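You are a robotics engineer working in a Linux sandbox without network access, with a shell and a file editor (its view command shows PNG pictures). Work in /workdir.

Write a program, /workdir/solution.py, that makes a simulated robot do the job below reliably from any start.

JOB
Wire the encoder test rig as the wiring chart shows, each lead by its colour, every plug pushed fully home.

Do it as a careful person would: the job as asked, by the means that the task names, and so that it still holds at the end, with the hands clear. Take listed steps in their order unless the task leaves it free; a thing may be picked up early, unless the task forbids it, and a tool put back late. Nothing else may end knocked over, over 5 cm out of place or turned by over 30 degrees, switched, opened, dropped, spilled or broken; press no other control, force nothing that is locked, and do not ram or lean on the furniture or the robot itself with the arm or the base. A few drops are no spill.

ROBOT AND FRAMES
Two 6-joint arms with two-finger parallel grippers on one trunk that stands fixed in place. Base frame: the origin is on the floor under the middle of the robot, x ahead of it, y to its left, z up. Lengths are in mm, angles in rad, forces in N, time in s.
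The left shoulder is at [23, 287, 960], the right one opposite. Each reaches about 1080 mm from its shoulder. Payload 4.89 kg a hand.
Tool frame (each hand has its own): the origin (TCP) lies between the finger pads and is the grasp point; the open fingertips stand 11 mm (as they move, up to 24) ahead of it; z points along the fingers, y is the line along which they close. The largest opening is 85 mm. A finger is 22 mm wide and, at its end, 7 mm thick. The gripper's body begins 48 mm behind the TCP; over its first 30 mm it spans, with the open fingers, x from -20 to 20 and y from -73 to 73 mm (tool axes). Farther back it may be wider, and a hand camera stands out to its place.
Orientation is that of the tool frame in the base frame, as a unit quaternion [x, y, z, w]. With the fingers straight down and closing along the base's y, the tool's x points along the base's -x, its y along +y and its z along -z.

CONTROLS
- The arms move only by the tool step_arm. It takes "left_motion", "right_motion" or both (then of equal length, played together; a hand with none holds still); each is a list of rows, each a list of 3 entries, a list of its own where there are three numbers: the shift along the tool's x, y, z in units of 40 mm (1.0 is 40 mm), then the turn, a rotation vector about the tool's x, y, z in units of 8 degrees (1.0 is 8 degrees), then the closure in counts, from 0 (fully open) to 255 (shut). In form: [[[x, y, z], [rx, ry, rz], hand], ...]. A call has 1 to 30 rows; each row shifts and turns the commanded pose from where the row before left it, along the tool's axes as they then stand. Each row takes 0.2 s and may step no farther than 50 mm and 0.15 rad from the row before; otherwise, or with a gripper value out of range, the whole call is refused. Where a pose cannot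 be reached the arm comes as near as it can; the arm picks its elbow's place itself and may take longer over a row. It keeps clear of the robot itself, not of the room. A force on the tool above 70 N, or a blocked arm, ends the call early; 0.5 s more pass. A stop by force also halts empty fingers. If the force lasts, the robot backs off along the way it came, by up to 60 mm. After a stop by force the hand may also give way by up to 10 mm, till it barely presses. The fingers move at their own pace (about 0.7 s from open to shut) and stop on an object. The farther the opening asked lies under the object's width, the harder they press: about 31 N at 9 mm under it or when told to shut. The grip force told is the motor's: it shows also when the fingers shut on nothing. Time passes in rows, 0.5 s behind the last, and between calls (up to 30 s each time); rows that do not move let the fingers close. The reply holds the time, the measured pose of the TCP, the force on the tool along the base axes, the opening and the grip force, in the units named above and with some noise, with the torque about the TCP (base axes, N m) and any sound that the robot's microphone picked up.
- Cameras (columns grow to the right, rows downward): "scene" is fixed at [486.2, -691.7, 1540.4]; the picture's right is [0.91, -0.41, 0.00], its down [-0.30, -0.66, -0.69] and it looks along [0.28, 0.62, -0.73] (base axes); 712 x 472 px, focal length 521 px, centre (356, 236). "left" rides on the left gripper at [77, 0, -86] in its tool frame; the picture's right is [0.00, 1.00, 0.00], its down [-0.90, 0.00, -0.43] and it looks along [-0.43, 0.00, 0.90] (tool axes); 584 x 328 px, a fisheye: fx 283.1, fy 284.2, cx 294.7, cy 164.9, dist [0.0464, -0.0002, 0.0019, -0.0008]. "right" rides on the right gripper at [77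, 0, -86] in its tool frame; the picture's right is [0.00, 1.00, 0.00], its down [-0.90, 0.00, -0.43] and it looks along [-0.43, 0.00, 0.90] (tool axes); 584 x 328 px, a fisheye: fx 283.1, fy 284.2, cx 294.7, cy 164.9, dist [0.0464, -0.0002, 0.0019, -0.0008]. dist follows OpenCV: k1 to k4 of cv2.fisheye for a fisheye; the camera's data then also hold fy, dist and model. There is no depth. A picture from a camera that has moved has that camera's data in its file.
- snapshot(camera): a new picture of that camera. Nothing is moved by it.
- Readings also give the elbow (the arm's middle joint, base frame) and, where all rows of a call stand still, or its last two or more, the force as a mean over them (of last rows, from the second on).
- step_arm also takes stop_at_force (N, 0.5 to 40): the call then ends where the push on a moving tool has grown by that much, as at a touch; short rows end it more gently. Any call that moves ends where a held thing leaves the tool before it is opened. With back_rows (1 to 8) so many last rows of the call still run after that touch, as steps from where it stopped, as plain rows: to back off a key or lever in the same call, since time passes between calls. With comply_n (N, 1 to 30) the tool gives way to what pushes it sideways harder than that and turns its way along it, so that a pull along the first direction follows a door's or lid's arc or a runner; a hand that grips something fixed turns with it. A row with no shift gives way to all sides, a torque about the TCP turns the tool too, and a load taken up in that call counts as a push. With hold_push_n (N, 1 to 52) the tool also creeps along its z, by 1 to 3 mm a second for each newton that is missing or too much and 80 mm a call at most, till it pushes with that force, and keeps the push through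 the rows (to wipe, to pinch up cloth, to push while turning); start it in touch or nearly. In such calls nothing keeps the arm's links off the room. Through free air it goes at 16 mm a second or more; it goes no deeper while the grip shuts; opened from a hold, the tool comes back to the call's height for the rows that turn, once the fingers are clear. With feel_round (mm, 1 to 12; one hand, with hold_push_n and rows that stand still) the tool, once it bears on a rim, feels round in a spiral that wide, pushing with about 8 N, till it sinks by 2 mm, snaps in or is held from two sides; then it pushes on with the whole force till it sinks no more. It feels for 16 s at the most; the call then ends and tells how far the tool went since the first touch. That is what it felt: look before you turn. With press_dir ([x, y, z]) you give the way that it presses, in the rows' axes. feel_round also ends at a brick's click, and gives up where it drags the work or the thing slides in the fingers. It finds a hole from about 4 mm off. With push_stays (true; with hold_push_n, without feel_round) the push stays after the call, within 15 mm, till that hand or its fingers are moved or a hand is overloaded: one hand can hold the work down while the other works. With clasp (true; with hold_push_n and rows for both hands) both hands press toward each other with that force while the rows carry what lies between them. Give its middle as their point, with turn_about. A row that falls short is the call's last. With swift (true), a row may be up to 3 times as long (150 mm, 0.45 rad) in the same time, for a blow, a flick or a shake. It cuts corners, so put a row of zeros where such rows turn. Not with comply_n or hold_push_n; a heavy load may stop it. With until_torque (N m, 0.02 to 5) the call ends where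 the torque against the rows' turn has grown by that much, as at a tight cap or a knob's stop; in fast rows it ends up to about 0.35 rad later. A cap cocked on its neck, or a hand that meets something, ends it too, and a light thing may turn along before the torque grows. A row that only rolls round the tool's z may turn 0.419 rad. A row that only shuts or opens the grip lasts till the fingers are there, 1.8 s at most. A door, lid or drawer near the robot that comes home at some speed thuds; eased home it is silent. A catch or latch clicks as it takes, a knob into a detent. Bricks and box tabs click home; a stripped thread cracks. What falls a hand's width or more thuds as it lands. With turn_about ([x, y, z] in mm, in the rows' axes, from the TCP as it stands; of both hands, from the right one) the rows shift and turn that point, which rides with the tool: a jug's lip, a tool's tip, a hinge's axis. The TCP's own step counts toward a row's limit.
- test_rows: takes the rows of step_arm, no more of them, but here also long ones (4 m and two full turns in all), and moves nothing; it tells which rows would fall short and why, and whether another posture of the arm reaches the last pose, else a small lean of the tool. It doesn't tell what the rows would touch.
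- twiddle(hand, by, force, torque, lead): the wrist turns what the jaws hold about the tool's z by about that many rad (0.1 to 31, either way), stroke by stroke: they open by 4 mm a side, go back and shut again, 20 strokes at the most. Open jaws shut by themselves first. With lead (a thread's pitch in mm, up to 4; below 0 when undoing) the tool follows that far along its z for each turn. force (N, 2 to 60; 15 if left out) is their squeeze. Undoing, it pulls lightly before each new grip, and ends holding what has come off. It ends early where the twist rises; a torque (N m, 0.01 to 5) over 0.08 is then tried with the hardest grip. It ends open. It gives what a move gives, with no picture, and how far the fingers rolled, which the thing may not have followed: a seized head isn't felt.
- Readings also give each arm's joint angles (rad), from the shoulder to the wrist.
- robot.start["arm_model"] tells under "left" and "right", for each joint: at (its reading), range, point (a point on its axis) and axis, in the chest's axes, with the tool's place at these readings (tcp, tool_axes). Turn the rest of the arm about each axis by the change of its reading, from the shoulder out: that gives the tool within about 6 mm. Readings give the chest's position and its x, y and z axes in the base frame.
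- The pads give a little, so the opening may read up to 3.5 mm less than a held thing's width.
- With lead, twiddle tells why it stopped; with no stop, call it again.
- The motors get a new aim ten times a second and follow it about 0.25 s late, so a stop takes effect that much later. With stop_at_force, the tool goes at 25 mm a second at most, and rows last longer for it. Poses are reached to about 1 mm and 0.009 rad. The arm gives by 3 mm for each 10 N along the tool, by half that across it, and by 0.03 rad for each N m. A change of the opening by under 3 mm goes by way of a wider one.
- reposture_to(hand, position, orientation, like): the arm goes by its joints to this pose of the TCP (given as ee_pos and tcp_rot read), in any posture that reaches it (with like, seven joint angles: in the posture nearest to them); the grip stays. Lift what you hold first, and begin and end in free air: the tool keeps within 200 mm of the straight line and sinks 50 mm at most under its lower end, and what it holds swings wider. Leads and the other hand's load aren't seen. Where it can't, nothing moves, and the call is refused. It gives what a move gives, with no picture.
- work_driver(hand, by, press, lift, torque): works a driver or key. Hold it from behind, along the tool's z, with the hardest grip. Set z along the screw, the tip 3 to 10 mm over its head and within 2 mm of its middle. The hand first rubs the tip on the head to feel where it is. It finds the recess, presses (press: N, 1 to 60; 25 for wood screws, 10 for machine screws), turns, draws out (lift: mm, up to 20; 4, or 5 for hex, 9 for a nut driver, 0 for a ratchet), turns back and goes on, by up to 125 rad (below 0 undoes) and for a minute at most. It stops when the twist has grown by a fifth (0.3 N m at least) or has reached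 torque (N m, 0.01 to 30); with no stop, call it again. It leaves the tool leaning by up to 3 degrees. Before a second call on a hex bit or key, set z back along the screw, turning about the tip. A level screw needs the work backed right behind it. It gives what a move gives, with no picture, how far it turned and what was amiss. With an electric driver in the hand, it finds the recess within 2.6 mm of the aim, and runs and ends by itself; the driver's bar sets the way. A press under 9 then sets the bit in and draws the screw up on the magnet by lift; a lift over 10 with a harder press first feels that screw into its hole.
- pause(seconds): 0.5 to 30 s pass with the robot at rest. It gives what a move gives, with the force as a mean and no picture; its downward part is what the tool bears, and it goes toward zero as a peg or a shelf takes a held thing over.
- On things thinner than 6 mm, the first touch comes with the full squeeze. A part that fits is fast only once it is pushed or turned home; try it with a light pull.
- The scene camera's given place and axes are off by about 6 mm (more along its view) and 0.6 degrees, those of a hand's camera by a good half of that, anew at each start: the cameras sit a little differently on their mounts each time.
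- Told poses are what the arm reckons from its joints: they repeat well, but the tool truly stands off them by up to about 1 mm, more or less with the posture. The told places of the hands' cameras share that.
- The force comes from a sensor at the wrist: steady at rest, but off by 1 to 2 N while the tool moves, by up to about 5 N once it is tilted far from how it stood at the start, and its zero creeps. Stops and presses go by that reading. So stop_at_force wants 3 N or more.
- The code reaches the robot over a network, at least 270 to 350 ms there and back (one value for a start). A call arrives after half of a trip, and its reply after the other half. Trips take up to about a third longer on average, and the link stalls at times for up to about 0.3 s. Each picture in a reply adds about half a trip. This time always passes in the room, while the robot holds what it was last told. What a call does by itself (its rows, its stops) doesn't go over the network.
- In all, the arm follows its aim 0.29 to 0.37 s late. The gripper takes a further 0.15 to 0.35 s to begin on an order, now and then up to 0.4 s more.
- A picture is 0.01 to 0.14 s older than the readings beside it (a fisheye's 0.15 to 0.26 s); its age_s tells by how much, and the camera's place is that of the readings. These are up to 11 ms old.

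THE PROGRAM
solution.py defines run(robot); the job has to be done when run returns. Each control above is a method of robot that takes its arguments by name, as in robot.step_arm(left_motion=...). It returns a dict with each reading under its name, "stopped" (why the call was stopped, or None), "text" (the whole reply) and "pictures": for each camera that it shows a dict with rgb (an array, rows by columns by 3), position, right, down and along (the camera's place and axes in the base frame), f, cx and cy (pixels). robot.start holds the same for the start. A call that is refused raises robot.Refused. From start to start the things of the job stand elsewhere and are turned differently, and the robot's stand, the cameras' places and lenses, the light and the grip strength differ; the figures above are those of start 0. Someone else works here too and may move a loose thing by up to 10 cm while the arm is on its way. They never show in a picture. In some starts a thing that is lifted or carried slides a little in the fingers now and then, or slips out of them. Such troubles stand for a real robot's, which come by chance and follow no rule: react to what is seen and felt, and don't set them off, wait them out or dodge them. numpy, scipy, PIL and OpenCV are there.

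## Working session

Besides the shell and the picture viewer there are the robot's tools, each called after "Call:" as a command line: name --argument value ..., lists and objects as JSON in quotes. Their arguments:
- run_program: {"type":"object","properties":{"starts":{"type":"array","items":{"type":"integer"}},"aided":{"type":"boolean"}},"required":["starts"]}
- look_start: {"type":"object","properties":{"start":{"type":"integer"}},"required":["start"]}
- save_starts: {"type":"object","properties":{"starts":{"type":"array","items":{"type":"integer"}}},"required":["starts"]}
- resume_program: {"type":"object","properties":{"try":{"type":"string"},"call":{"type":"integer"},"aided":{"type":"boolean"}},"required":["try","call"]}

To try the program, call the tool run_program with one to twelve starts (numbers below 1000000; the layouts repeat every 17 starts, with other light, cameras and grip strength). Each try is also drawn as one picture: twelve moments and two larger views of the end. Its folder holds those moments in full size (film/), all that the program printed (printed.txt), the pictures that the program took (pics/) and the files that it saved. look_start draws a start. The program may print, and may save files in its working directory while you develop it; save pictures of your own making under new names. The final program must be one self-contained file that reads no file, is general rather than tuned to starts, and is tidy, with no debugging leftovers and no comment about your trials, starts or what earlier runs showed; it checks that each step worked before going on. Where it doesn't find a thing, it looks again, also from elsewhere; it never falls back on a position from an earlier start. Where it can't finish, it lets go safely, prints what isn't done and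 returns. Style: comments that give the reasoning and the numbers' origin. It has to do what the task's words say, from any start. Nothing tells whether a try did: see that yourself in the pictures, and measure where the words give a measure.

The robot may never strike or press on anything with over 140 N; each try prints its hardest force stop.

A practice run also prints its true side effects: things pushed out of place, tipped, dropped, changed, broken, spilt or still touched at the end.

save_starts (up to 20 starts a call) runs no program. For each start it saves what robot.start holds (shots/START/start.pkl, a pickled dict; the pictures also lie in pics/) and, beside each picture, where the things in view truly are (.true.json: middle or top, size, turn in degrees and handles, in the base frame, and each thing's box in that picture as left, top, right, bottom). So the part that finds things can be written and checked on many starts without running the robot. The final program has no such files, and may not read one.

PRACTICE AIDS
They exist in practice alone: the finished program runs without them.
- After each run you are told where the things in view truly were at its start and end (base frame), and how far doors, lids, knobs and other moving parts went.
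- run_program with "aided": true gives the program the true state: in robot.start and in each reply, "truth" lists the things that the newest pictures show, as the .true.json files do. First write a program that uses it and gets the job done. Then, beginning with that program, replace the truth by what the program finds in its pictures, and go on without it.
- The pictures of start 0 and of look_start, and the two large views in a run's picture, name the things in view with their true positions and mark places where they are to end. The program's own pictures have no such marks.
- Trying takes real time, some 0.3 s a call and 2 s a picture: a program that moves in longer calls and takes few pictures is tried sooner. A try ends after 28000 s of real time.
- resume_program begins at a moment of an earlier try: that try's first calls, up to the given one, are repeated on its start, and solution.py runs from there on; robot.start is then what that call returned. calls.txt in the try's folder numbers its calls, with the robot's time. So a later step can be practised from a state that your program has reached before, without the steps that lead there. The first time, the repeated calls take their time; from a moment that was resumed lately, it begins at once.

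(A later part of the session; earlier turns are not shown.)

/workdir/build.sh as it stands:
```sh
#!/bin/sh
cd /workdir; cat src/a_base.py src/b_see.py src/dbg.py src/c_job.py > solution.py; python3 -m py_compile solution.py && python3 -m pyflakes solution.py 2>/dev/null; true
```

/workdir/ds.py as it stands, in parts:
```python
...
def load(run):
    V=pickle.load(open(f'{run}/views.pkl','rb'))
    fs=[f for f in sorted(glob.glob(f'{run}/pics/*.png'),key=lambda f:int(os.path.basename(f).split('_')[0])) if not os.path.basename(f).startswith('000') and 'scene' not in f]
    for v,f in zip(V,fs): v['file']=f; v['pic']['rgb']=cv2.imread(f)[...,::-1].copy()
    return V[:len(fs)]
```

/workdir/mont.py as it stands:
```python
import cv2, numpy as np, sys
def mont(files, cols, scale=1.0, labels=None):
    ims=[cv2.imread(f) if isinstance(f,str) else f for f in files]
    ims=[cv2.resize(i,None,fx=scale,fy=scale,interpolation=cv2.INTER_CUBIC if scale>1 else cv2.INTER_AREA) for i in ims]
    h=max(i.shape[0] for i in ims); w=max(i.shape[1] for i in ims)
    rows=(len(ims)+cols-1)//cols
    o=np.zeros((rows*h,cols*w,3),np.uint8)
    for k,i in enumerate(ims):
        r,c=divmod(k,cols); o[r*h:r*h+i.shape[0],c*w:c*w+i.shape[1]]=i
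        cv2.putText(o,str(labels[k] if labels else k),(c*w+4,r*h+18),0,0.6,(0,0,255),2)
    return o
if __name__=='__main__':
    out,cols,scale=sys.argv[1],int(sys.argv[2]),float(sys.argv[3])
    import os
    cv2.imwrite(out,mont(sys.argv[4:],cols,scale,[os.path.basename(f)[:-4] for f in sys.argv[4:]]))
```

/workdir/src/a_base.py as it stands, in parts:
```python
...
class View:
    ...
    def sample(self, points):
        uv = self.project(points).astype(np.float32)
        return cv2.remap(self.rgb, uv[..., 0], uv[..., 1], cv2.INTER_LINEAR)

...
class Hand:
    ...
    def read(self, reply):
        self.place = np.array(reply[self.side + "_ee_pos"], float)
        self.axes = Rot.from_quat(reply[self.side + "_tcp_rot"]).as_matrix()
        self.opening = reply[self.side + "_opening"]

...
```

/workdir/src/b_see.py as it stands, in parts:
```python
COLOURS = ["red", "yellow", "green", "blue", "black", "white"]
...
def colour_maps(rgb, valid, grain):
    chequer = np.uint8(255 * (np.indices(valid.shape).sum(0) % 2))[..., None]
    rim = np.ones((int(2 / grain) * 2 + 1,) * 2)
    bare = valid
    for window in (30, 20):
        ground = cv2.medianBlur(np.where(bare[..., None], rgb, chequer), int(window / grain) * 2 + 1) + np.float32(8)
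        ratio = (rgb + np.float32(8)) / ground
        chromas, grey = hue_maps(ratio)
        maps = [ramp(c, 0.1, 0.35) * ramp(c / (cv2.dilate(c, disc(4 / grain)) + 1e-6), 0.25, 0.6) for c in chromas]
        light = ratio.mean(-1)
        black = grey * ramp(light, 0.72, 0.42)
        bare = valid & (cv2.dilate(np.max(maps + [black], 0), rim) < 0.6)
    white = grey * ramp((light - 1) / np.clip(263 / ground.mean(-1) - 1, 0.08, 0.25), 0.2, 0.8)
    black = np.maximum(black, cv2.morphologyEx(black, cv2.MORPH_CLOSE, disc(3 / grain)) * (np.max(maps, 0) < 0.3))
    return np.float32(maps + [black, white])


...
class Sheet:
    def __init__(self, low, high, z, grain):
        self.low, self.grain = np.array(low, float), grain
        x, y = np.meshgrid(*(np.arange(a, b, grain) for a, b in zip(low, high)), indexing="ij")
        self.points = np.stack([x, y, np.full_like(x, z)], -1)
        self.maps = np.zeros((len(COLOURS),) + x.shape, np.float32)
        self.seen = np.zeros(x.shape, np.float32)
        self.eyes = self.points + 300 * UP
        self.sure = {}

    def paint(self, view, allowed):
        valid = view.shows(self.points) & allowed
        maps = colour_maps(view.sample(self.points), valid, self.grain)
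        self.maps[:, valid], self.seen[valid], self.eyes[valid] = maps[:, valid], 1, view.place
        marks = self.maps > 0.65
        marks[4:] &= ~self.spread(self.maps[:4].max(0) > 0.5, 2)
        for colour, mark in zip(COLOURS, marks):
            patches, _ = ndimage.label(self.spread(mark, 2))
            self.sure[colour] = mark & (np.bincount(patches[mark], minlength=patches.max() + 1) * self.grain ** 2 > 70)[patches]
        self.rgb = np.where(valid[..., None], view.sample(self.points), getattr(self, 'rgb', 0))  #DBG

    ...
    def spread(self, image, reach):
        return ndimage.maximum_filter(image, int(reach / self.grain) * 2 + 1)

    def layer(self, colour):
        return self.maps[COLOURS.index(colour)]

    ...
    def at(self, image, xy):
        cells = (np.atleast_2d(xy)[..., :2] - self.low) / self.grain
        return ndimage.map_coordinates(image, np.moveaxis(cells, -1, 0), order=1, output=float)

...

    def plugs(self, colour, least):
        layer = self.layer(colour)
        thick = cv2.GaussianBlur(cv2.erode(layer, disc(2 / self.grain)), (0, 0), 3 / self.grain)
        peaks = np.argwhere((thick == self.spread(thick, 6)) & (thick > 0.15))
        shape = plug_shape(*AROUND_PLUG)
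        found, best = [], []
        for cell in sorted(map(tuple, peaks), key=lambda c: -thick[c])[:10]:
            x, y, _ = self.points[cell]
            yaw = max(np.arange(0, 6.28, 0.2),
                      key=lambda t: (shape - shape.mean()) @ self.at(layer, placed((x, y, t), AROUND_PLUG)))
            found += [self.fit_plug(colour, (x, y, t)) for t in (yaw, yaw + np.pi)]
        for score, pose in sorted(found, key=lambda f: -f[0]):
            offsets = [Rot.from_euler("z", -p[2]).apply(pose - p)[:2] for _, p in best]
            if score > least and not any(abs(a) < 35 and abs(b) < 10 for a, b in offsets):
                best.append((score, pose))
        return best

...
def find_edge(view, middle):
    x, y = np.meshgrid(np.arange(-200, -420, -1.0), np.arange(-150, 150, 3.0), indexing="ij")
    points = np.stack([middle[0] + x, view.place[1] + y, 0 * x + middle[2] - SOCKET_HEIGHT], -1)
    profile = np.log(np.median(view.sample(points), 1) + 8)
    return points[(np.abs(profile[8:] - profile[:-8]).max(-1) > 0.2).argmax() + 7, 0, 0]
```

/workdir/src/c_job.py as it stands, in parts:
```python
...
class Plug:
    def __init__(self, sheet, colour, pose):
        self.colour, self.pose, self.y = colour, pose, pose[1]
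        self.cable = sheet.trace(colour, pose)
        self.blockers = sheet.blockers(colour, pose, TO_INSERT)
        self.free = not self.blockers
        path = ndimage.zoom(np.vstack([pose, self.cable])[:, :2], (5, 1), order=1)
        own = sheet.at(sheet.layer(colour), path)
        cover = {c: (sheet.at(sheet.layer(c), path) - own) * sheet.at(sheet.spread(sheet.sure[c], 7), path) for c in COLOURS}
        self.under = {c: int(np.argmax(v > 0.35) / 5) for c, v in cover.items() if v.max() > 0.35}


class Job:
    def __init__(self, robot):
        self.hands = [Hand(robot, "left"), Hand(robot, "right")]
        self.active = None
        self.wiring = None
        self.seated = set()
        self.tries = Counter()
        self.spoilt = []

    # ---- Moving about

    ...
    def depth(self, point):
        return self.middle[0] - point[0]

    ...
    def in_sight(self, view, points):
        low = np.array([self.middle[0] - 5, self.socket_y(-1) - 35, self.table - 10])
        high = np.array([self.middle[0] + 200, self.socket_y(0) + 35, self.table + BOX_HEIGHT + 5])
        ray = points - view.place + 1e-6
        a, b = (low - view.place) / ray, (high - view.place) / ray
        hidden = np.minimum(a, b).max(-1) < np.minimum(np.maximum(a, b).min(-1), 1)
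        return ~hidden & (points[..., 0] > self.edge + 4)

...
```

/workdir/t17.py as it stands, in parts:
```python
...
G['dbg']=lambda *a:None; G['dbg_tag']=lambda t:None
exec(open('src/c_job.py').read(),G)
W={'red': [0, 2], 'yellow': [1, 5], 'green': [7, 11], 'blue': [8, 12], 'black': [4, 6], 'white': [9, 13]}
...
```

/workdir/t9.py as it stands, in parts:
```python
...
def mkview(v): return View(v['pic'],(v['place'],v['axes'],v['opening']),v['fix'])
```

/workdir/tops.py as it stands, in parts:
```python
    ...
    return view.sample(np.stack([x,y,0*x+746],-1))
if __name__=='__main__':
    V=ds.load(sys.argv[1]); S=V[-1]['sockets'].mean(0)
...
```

View /workdir/v/a.png

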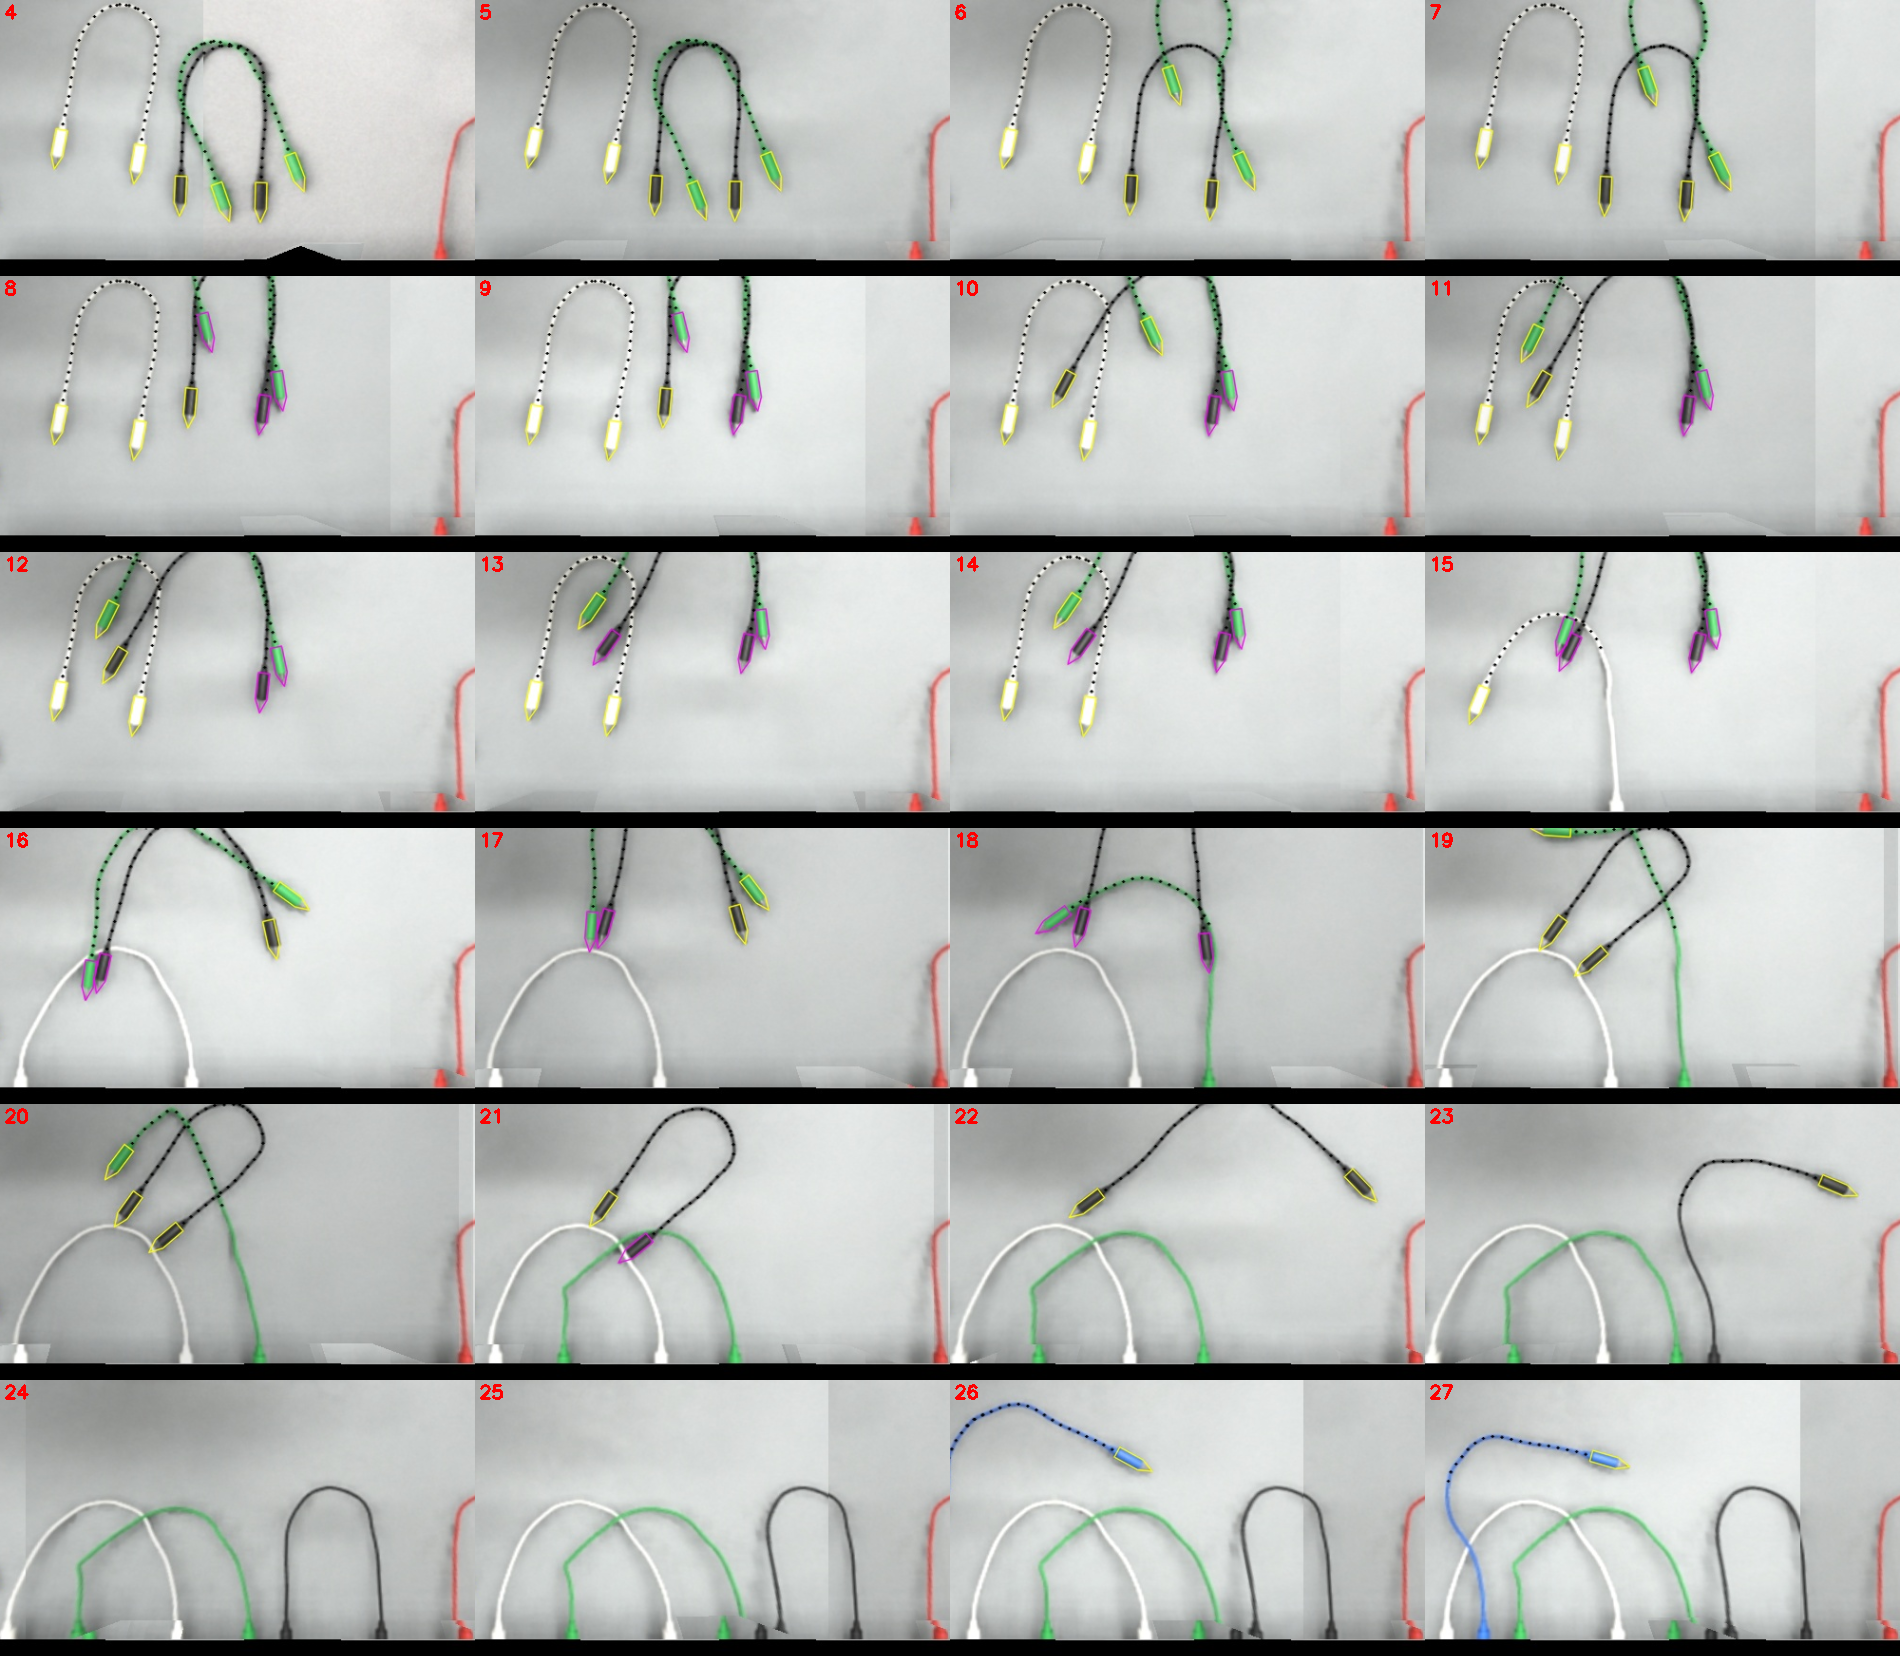

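```bash
cd /workdir && cat t17.py; cat > t20.py <<'E'
exec(open('t9.py').read())
from collections import Counter
def dbg_tag(t): pass
def dbg_map(*a): pass
exec(open('src/c_job.py').read())
def replay(run,upto):
    V=ds.load(run); job=Job.__new__(Job); job.sheet=None; n=-1; out=[]
    for v in V:
        if v['tag']!='top': continue
        job.middle=v['sockets'].mean(0); job.table=v['table']; view=mkview(v); y=v['place'][1]
        if job.sheet is None:
            job.edge=find_edge(view,job.middle); job.sheet=Sheet((job.edge + 5, job.middle[1] - 540), job.middle[:2] + [70, 540], job.table + 6, 1.0)
        aside = np.abs(job.sheet.points[..., 1] - y)
        job.sheet.paint(view, ((aside < 300) | ((aside < 380) & (job.sheet.seen == 0))) & job.in_sight(view, job.sheet.points))
        if n>=0: yield n,job
        n+=1
        if n>upto: return
if __name__=='__main__':
  ims=[]
  for run in sys.argv[1:]:
    for n,job in replay(run,0):
        sh=job.sheet
        P=[Plug(sh,c,p) for c in COLOURS for _,p in sh.plugs(c,0.68)[:2]]
        path=lambda p: ndimage.zoom(np.vstack([p.pose, p.cable])[:, :2], (5, 1), order=1)
        done=[]
        for a,b in itertools.combinations(P,2):
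            if a.colour==b.colour: continue
            A,B=path(a),path(b); D=np.linalg.norm(A[:,None]-B,axis=-1); d=D.min(1)
            lab,m=ndimage.label(d<2.5)
            for l in range(1,m+1):
                ii=np.nonzero(lab==l)[0]; i=ii[d[ii].argmin()]; j=D[i].argmin()
                if any(np.linalg.norm(A[i]-q)<8 for q in done) or A[i,0]<sh.low[0]+3: continue
                done.append(A[i])
                sa=slice(max(ii[0]-3,0),ii[-1]+4); jj=D[ii].argmin(1); sb=slice(max(jj.min()-3,0),jj.max()+4)
                oa=sh.at(sh.layer(a.colour),A[sa]); ob=sh.at(sh.layer(b.colour),B[sb])
                ca=(sh.at(sh.layer(b.colour),A[sa])-oa).max(); cb=(sh.at(sh.layer(a.colour),B[sb])-ob).max()
                print(len(ims),run[9:],a.colour,i//5,b.colour,j//5,'len',len(ii),'min own %.2f %.2f cover %.2f %.2f'%(oa.min(),ob.min(),ca,cb))
                c=np.int32(A[i]-sh.low); im=np.pad(np.uint8(sh.rgb[...,::-1]),((20,20),(20,20),(0,0)))[c[0]:c[0]+40,c[1]:c[1]+40]
                ims.append(im)
  cv2.imwrite('v/a.png',mont(ims,14,3.3))
E
python3 t20.py runs/011_start3400 runs/013_start5101 runs/013_start5102 runs/012_start3403 runs/013_start5103 runs/013_start5104 runs/012_start3405 runs/013_start5106 runs/012_start3407 runs/013_start5110 runs/013_start5111 runs/012_start3412 runs/013_start5113 runs/013_start5114 runs/012_start3415 runs/012_start3416 runs/013_start5116
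```

```text
# offline replay of the maps: are all loose plugs found, and with what margin?
from t9 import *
import t9, itertools, os
from collections import Counter, namedtuple
G=t9.__dict__
G['dbg']=lambda *a:None; G['dbg_tag']=lambda t:None
exec(open('src/c_job.py').read(),G)
W={'red': [0, 2], 'yellow': [1, 5], 'green': [7, 11], 'blue': [8, 12], 'black': [4, 6], 'white': [9, 13]}
out=sys.argv[1]; os.makedirs(out,exist_ok=True)
for r in sys.argv[2:]:
    V=ds.load(r); j=G['Job'].__new__(G['Job']); j.sheet=None; j.seated=set(); j.approach=lambda *a:True; last=None; R=[]
    for l in open(r+'/log.txt'):
        w=l.split()
        if not w: continue
        if w[0]=='view' and w[2]=='top':
            v=V[int(w[1])]; j.middle=v['sockets'].mean(0); j.table=v['table']
            j.overview(v['place'][1],type('H',(),dict(look=lambda s:mkview(v)))())
        if w[0] in('CONNECT','DRAW','SHIFT'): pass
        if w[0]=='CONNECT': last=SOCKETS.index(w[2])
        if w[0]=='depth2' and w[-1]=='True': j.seated.add(last)
        if w[0]=='map':
            F=[]; bad=False
            for c,js in W.items():
                n=len(set(js)-j.seated)
                if not n: continue
                P=[(s,p) for s,p in j.sheet.plugs(c,.4) if abs(p[1]-j.middle[1])<450 and not any(j.depth(p)<35 and abs(p[1]-j.socket_y(k))<30 for k in j.seated&set(js))]
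                sc=[s for s,p in P]+[0]*3; R.append((sc[n-1],sc[n])); F+=[(c,s,p) for s,p in P]
                if sc[n-1]<.68 or sc[n]>.6: bad=True; print(r[-4:],w[1],c,n,np.round(sc[:n+1],2))
            if bad: cv2.imwrite(f'{out}/{r[-4:]}_{w[1]}.jpg',draw(j.sheet,F)[:,:1080])
    R=np.array(R); print(r[-4:],'true',np.percentile(R[:,0],[0,10,50]),'false',np.percentile(R[:,1],[50,90,100]),flush=True)
0 start3400 red 34 green 35 len 18 min own 0.00 0.31 cover 0.81 -0.31
1 start3400 red 35 green 32 len 20 min own 0.00 0.31 cover 0.82 -0.31
2 start3400 red 23 green 22 len 10 min own 0.00 0.18 cover 0.42 -0.18
3 start3400 red 29 green 28 len 39 min own 0.00 0.00 cover 0.82 0.00
4 start5101 black 23 white 6 len 9 min own 0.00 0.99 cover 1.00 -0.99
5 start5102 red 23 green 24 len 8 min own 0.00 0.08 cover 0.56 -0.08
6 start5102 blue 6 white 16 len 6 min own 1.00 0.00 cover -1.00 1.00
7 start5102 blue 24 white 28 len 5 min own 1.00 0.00 cover -1.00 1.00
8 start3403 green 18 black 15 len 16 min own 0.82 0.00 cover -0.82 0.90
9 start3403 green 25 black 35 len 10 min own 0.83 0.00 cover -0.83 0.91
10 start3403 green 14 black 19 len 11 min own 0.00 0.98 cover 1.00 -0.96
11 start5103 green 17 black 14 len 13 min own 0.85 0.00 cover -0.85 0.90
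12 start5103 green 14 black 19 len 15 min own 0.00 0.95 cover 1.00 -0.90
13 start5103 green 26 black 32 len 13 min own 0.78 0.00 cover -0.78 0.88
14 start5104 red 4 green 19 len 8 min own 0.00 0.00 cover 0.54 0.00
15 start3405 red 15 green 17 len 7 min own 1.00 0.00 cover -1.00 1.00
16 start3405 red 29 green 31 len 6 min own 0.00 0.00 cover 0.00 0.00
17 start5106 red 12 green 24 len 6 min own 1.00 0.00 cover -1.00 1.00
18 start3407 green 28 black 35 len 3 min own 0.69 0.05 cover -0.69 0.58
19 start5110 green 19 black 22 len 8 min own 0.00 0.96 cover 1.00 -0.96
20 start5111 red 8 green 14 len 7 min own 1.00 0.00 cover -1.00 1.00
21 start5111 red 26 green 31 len 5 min own 1.00 0.00 cover -1.00 1.00
22 start5111 black 28 white 6 len 5 min own 0.06 1.00 cover 0.84 -0.99
23 start3412 green 16 black 24 len 6 min own 0.77 0.00 cover -0.77 0.85
24 start5113 black 30 white 15 len 6 min own 0.95 0.00 cover -0.95 0.85
25 start5114 red 14 green 11 len 7 min own 0.00 0.00 cover 0.00 0.00
26 start5114 red 33 green 28 len 5 min own 1.00 0.00 cover -1.00 1.00
27 start3415 red 30 green 16 len 5 min own 0.00 0.00 cover 0.00 0.00
28 start3416 red 10 green 8 len 6 min own 0.00 0.00 cover 0.00 0.00
29 start3416 green 2 black 33 len 5 min own 0.70 0.00 cover -0.70 0.96
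30 start5116 red 10 green 8 len 6 min own 0.00 0.00 cover 0.00 0.00
31 start5116 green 2 black 33 len 5 min own 0.74 0.00 cover -0.74 1.00
```

View /workdir/v/a.png

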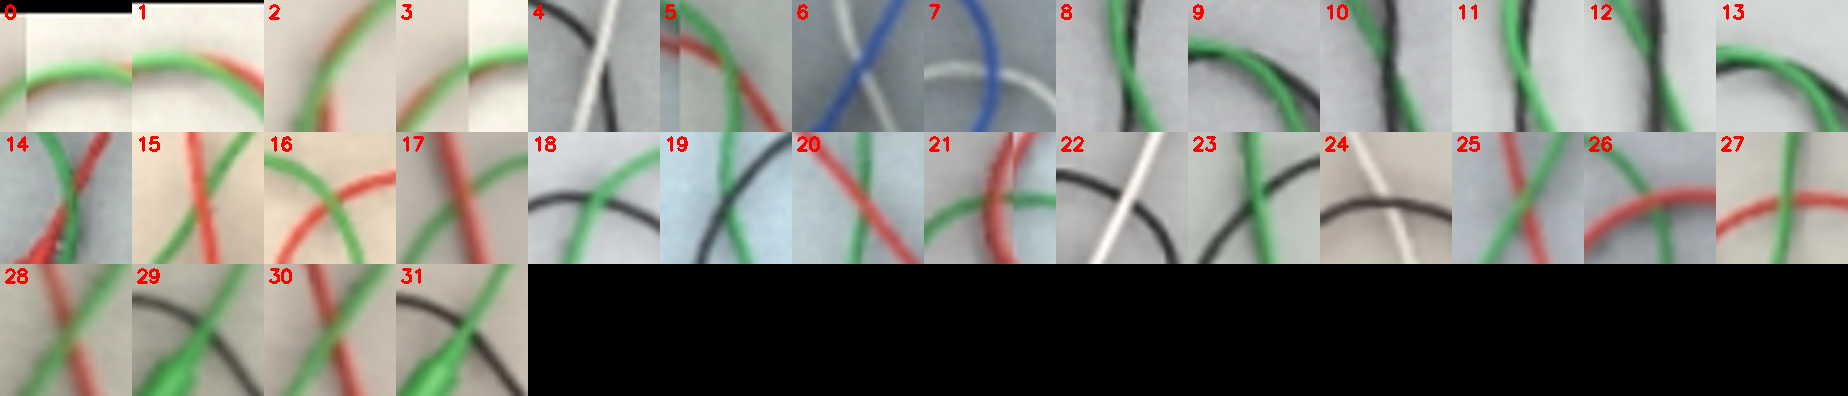

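```bash
cd /workdir && python3 - <<'E'
import cv2,os
from mont import mont
rows=[('013_start5101',[5,6,7,8,9,10],130),('013_start5111',[5,6,7,8,9,10],130),('013_start5109',[6,7,8,9,10,11],130),('012_start3405',[1,2,3,14,15,16],520),('013_start5116',[4,5,6,9,10,11],380),('013_start5106',[4,5,6,7,8,9],400),('013_start5102',[5,6,7,8,9,10],400),('013_start5110',[0,1,3,4,5,6],330)]
ims=[];lab=[]
for r,ks,y in rows:
    for k in ks: ims.append(cv2.imread(f'runs/{r}/map{k:02d}.jpg')[:280,y:y+440]); lab.append(f'{r[-4:]} {k}')
cv2.imwrite('v/a.png',mont(ims,6,0.72,lab))
E
```

```text
(no output)
```

View /workdir/v/a.png

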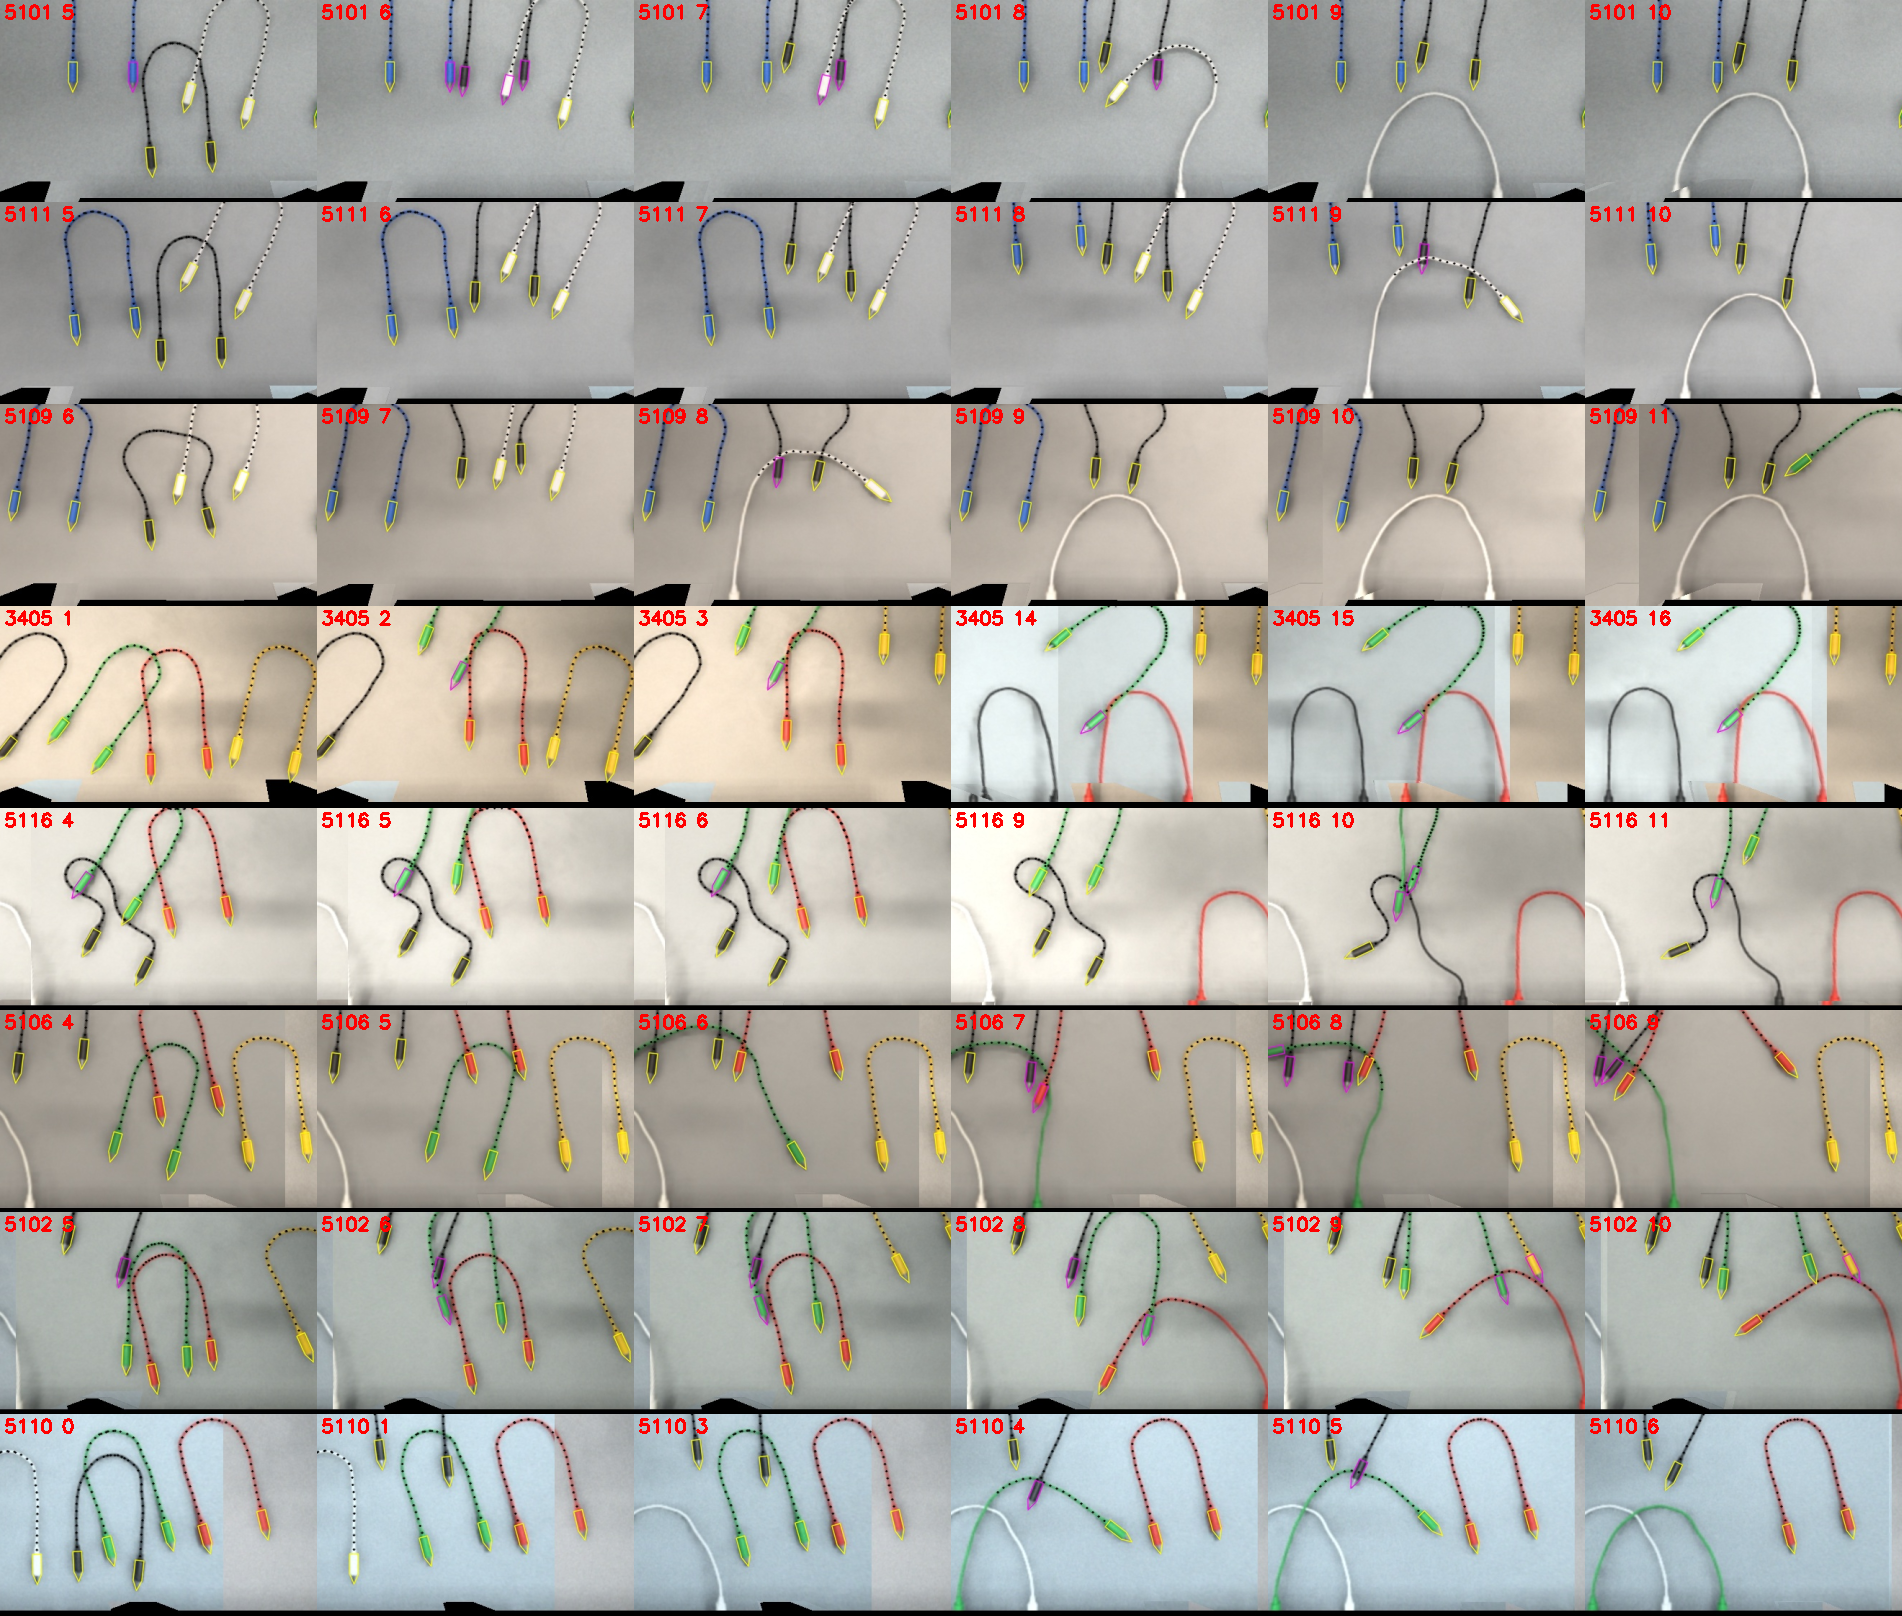

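```bash
cd /workdir && mkdir -p old/src_013 && cp src/a_base.py src/b_see.py src/c_job.py src/dbg.py old/src_013/ && python3 - <<'E'
import re
p='src/b_see.py'; s=open(p).read()
s=s.replace("    return np.float32(maps + [black, white])\n","    return np.float32(maps + [black, white]), ratio\n")
s=s.replace("""        self.seen = np.zeros(x.shape, np.float32)
""","""        self.tint = np.ones(x.shape + (3,), np.float32)
        self.seen = np.zeros(x.shape, np.float32)
""")
s=s.replace("""        maps = colour_maps(view.sample(self.points), valid, self.grain)
        self.maps[:, valid], self.seen[valid], self.eyes[valid] = maps[:, valid], 1, view.place
""","""        maps, tint = colour_maps(view.sample(self.points), valid, self.grain)
        self.maps[:, valid], self.tint[valid] = maps[:, valid], tint[valid]
        self.seen[valid], self.eyes[valid] = 1, view.place
""")
s=s.replace("""    def plugs(self, colour, least):""","""    def covers(self, colour, path):
        tints = np.stack([self.at(self.tint[..., i], path) for i in range(3)], -1)
        misfit = {c: np.linalg.norm(tints - np.median(self.tint[mark], 0), axis=-1)
                  for c, mark in self.sure.items() if mark.any()}
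        limit = np.minimum(misfit.pop(colour, np.inf), np.linalg.norm(tints - 1, axis=-1))
        limit *= self.at(self.layer(colour), path) < 0.4
        covered = {c: (misfit[c] < limit) & (self.at(self.spread(self.sure[c], 5), path) > 0.5) for c in misfit}
        return {c: np.flatnonzero(mask) for c, mask in covered.items() if mask.any()}

    def plugs(self, colour, least):""")
open(p,'w').write(s)
p='src/c_job.py'; s=open(p).read()
a=s.index("        path = ndimage.zoom"); b=s.index("\n\nclass Job")
s=s[:a]+"""        self.path = ndimage.zoom(np.vstack([pose, self.cable])[:, :2], (5, 1), order=1)
        self.covered = sheet.covers(colour, self.path)
        self.under = {c: int(steps[0] / 5) for c, steps in self.covered.items()}
"""+s[b:]
open(p,'w').write(s)
E
cat > t21.py <<'E'
exec(open('t20.py').read().split("if __name__")[0])
ims=[]
for run in sys.argv[2:]:
    for n,job in replay(run,int(sys.argv[1])):
        sh=job.sheet
        P=[Plug(sh,c,p) for c in COLOURS for _,p in sh.plugs(c,0.68)[:2] if job.depth(p)>35]
        for p in P:
            path=p.path; own=sh.at(sh.layer(p.colour), path)
            cover = {c: (sh.at(sh.layer(c), path) - own) * sh.at(sh.spread(sh.sure[c], 7), path) for c in COLOURS}
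            old={c: int(np.argmax(v > 0.35) / 5) for c, v in cover.items() if v.max() > 0.35}
            for c in set(old)|set(p.under):
                if abs(old.get(c,99)-p.under.get(c,99))>2:
                    k=min(old.get(c,99),p.under.get(c,99)); q=path[k*5+2]
                    print(len(ims),run[9:],n,p.colour,'under',c,'old',old.get(c),'new',p.under.get(c),len(p.covered.get(c,[])),flush=True)
                    cc=np.int32(q-sh.low).clip(0); ims.append(np.pad(np.uint8(sh.rgb[...,::-1]),((20,20),(20,20),(0,0)))[cc[0]:cc[0]+40,cc[1]:cc[1]+40])
cv2.imwrite('v/a.png',mont(ims,14,3.3))
E
nproc; time python3 t21.py 0 runs/011_start3400 runs/013_start5101 runs/013_start5102 runs/012_start3403 runs/013_start5103 runs/013_start5104 runs/012_start3405 runs/013_start5106 runs/012_start3407 runs/013_start5110 runs/013_start5111 runs/012_start3412 runs/013_start5113 runs/013_start5114 runs/012_start3415 runs/012_start3416 runs/013_start5116 runs/012_start3408 runs/013_start5109
```

```text
2
0 start3405 0 red under green old None new 28 4
1 start3405 0 green under red old None new 35 1
2 start5114 0 red under green old None new 13 5
3 start3415 0 red under green old None new 30 4
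4 start5116 0 red under green old None new 10 3
real	0m56.640s
user	0m54.178s
sys	0m1.418s
```

View /workdir/v/a.png

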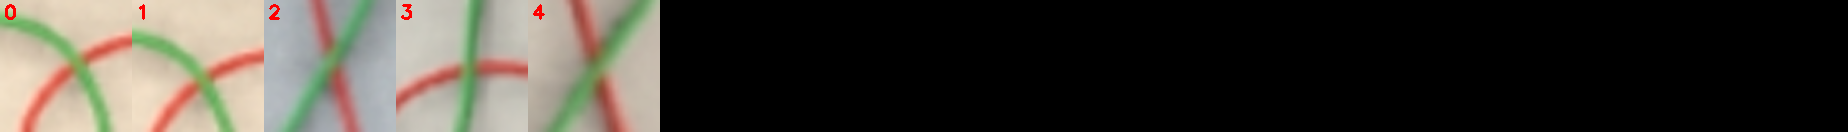

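```bash
cd /workdir && cat > t22.py <<'E'
exec(open('t20.py').read().split("if __name__")[0])
for run in sys.argv[1:]:
    for n,job in replay(run,0):
        sh=job.sheet
        P=[Plug(sh,c,p) for c in ('red','green') for _,p in sh.plugs(c,0.68)[:2] if job.depth(p)>35]
        ty={c:np.median(sh.tint[sh.sure[c]],0) for c in ('red','green')}; print(run,ty)
        for p in P:
            o='red' if p.colour=='green' else 'green'
            own=sh.at(sh.layer(p.colour),p.path); near=sh.at(sh.spread(sh.sure[o],5),p.path)>.5
            t=np.stack([sh.at(sh.tint[..., i], p.path) for i in range(3)], -1)
            for i in np.flatnonzero((own<.4)&near)[:9]: print('  ',p.colour,i,t[i],'own %.2f other %.2f bare %.2f'%tuple(np.linalg.norm(t[i]-x) for x in (ty[p.colour],ty[o],1)))
E
python3 t22.py runs/012_start3416 runs/012_start3405
```

```text
runs/012_start3416 {'red': array([1.02, 0.56, 0.55], dtype=float32), 'green': array([0.55, 0.99, 0.62], dtype=float32)}
   green 36 [0.61 0.82 0.58] own 0.18 other 0.48 bare 0.60
   green 37 [0.63 0.81 0.57] own 0.20 other 0.46 bare 0.60
   green 38 [0.64 0.79 0.55] own 0.23 other 0.44 bare 0.61
   green 39 [0.64 0.78 0.54] own 0.24 other 0.43 bare 0.62
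   green 40 [0.65 0.77 0.54] own 0.25 other 0.43 bare 0.62
   green 41 [0.66 0.78 0.55] own 0.25 other 0.42 bare 0.61
   green 42 [0.67 0.8  0.57] own 0.23 other 0.42 bare 0.57
   green 43 [0.68 0.81 0.58] own 0.22 other 0.43 bare 0.56
   green 44 [0.68 0.82 0.59] own 0.21 other 0.43 bare 0.55
runs/012_start3405 {'red': array([1.03, 0.53, 0.5 ], dtype=float32), 'green': array([0.52, 0.88, 0.57], dtype=float32)}
   red 143 [0.79 0.61 0.45] own 0.26 other 0.40 bare 0.70
   red 144 [0.69 0.72 0.47] own 0.39 other 0.26 bare 0.68
   red 145 [0.62 0.78 0.48] own 0.47 other 0.17 bare 0.68
   red 146 [0.63 0.78 0.49] own 0.47 other 0.17 bare 0.67
   red 147 [0.68 0.71 0.47] own 0.39 other 0.26 bare 0.68
   red 148 [0.75 0.62 0.45] own 0.29 other 0.37 bare 0.71
   green 79 [0.58 0.75 0.52] own 0.16 other 0.49 bare 0.69
   green 80 [0.62 0.73 0.49] own 0.20 other 0.45 bare 0.69
   green 81 [0.72 0.68 0.48] own 0.30 other 0.34 bare 0.67
   green 82 [0.8  0.62 0.45] own 0.41 other 0.25 bare 0.70
   green 83 [0.88 0.56 0.43] own 0.51 other 0.16 bare 0.73
   green 84 [0.93 0.51 0.41] own 0.58 other 0.13 bare 0.77
   green 85 [0.94 0.49 0.41] own 0.60 other 0.13 bare 0.78
   green 86 [0.92 0.5  0.41] own 0.58 other 0.14 bare 0.78
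   green 87 [0.86 0.54 0.42] own 0.50 other 0.19 bare 0.75
   green 177 [0.74 0.86 0.66] own 0.23 other 0.47 bare 0.45
   green 178 [0.76 0.79 0.59] own 0.26 other 0.38 bare 0.52
   green 179 [0.77 0.69 0.51] own 0.32 other 0.30 bare 0.63
```

```bash
cd /workdir && sed -i 's/self.spread(self.sure\[c\], 5), path)/self.spread(self.sure[c], 9), path)/; s/for c, mask in covered.items() if mask.any()}/for c, mask in covered.items() if mask.sum() > 1}/' src/b_see.py && (time python3 t21.py 12 runs/012_start3416 runs/013_start5103 runs/012_start3405 runs/013_start5114 runs/013_start5102 runs/013_start5109 runs/013_start5106 runs/013_start5111)
```

```text
0 start3416 3 red under green old 33 new 10 13
1 start3416 4 red under green old 33 new 10 13
2 start3416 5 red under green old None new 19 4
3 start3416 5 green under red old 24 new 15 59
4 start3416 6 red under green old None new 19 3
5 start3405 0 red under green old None new 28 4
6 start3405 1 red under green old None new 28 4
7 start3405 3 red under green old None new 26 6
8 start5114 0 red under green old None new 13 5
9 start5114 1 red under green old None new 13 5
10 start5114 2 red under green old None new 13 5
11 start5114 3 red under green old None new 13 5
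12 start5114 4 red under green old None new 13 6
13 start5114 5 red under green old None new 13 5
14 start5114 8 green under yellow old 27 new 22 42
15 start5114 10 red under green old None new 1 6
16 start5114 11 red under green old None new 1 6
17 start5114 12 red under green old None new 1 6
18 start5102 1 green under black old None new 21 4
19 start5102 1 green under red old None new 23 4
20 start5102 2 green under black old None new 20 7
21 start5102 3 green under red old None new 23 5
22 start5102 4 green under black old None new 20 10
23 start5102 6 red under green old None new 26 5
24 start5102 7 red under green old None new 26 5
25 start5109 8 black under white old 0 new None 0
real	2m55.591s
user	2m52.261s
sys	0m2.651s
```

View /workdir/v/a.png

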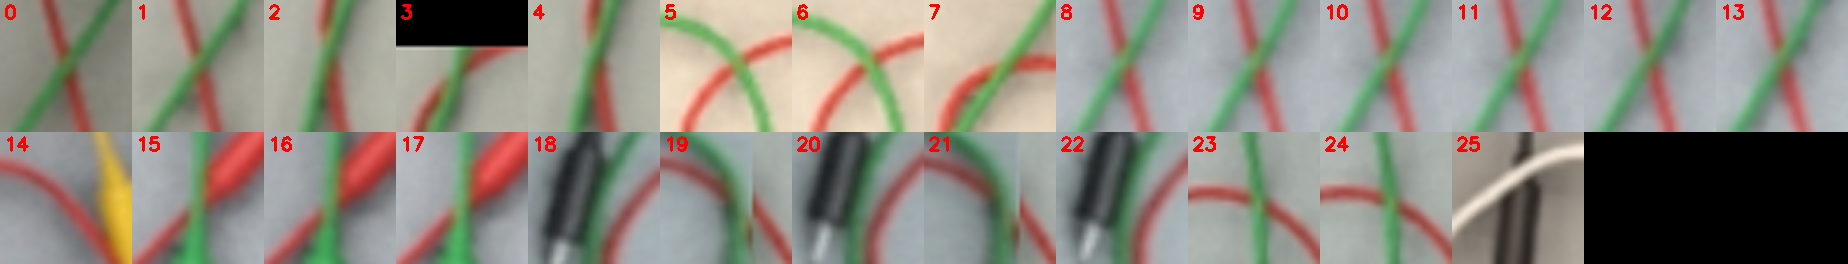

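```bash
cd /workdir && python3 - <<'E'
p='src/b_see.py'; s=open(p).read()
s=s.replace("limit = np.minimum(misfit.pop(colour, np.inf), np.linalg.norm(tints - 1, axis=-1))\n        limit *= self.at(self.layer(colour), path) < 0.4\n","limit = 0.7 * np.minimum(misfit.pop(colour, np.inf), np.linalg.norm(tints - 1, axis=-1))\n")
open(p,'w').write(s)
E
(time python3 t21.py 12 runs/012_start3416 runs/013_start5103 runs/012_start3405 runs/013_start5114 runs/013_start5102 runs/013_start5109 runs/013_start5106 runs/013_start5111 runs/013_start5113 runs/012_start3412 runs/013_start5104 runs/011_start3400) | tr '\n' ';'
```

```text
0 start3416 1 black under green old 33 new None 0;1 start3416 3 red under green old 33 new 10 13;2 start3416 4 red under green old 33 new 10 11;3 start3416 5 red under green old None new 20 3;4 start5103 11 white under green old 34 new None 0;5 start3405 0 red under green old None new 28 4;6 start3405 1 red under green old None new 28 4;7 start3405 3 red under green old None new 26 4;8 start3405 5 green under red old 0 new None 0;9 start5114 0 red under green old None new 13 5;10 start5114 1 red under green old None new 13 5;11 start5114 2 red under green old None new 13 5;12 start5114 3 red under green old None new 13 5;13 start5114 4 red under green old None new 13 4;14 start5114 5 red under green old None new 13 4;15 start5114 10 red under green old None new 1 4;16 start5114 11 red under green old None new 1 5;17 start5114 12 red under green old None new 1 5;18 start5102 4 green under black old None new 20 6;19 start5102 6 red under green old None new 26 4;20 start5102 7 red under green old None new 26 4;21 start5109 6 black under white old 24 new None 0;22 start5109 8 black under white old 0 new None 0;23 start5104 7 red under green old None new 6 4;24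 start5104 8 red under green old None new 6 5;25 start5104 9 red under green old None new 6 4;26 start5104 11 red under green old None new 6 6;
real	3m58.133s
user	3m54.805s
sys	0m2.868s
```

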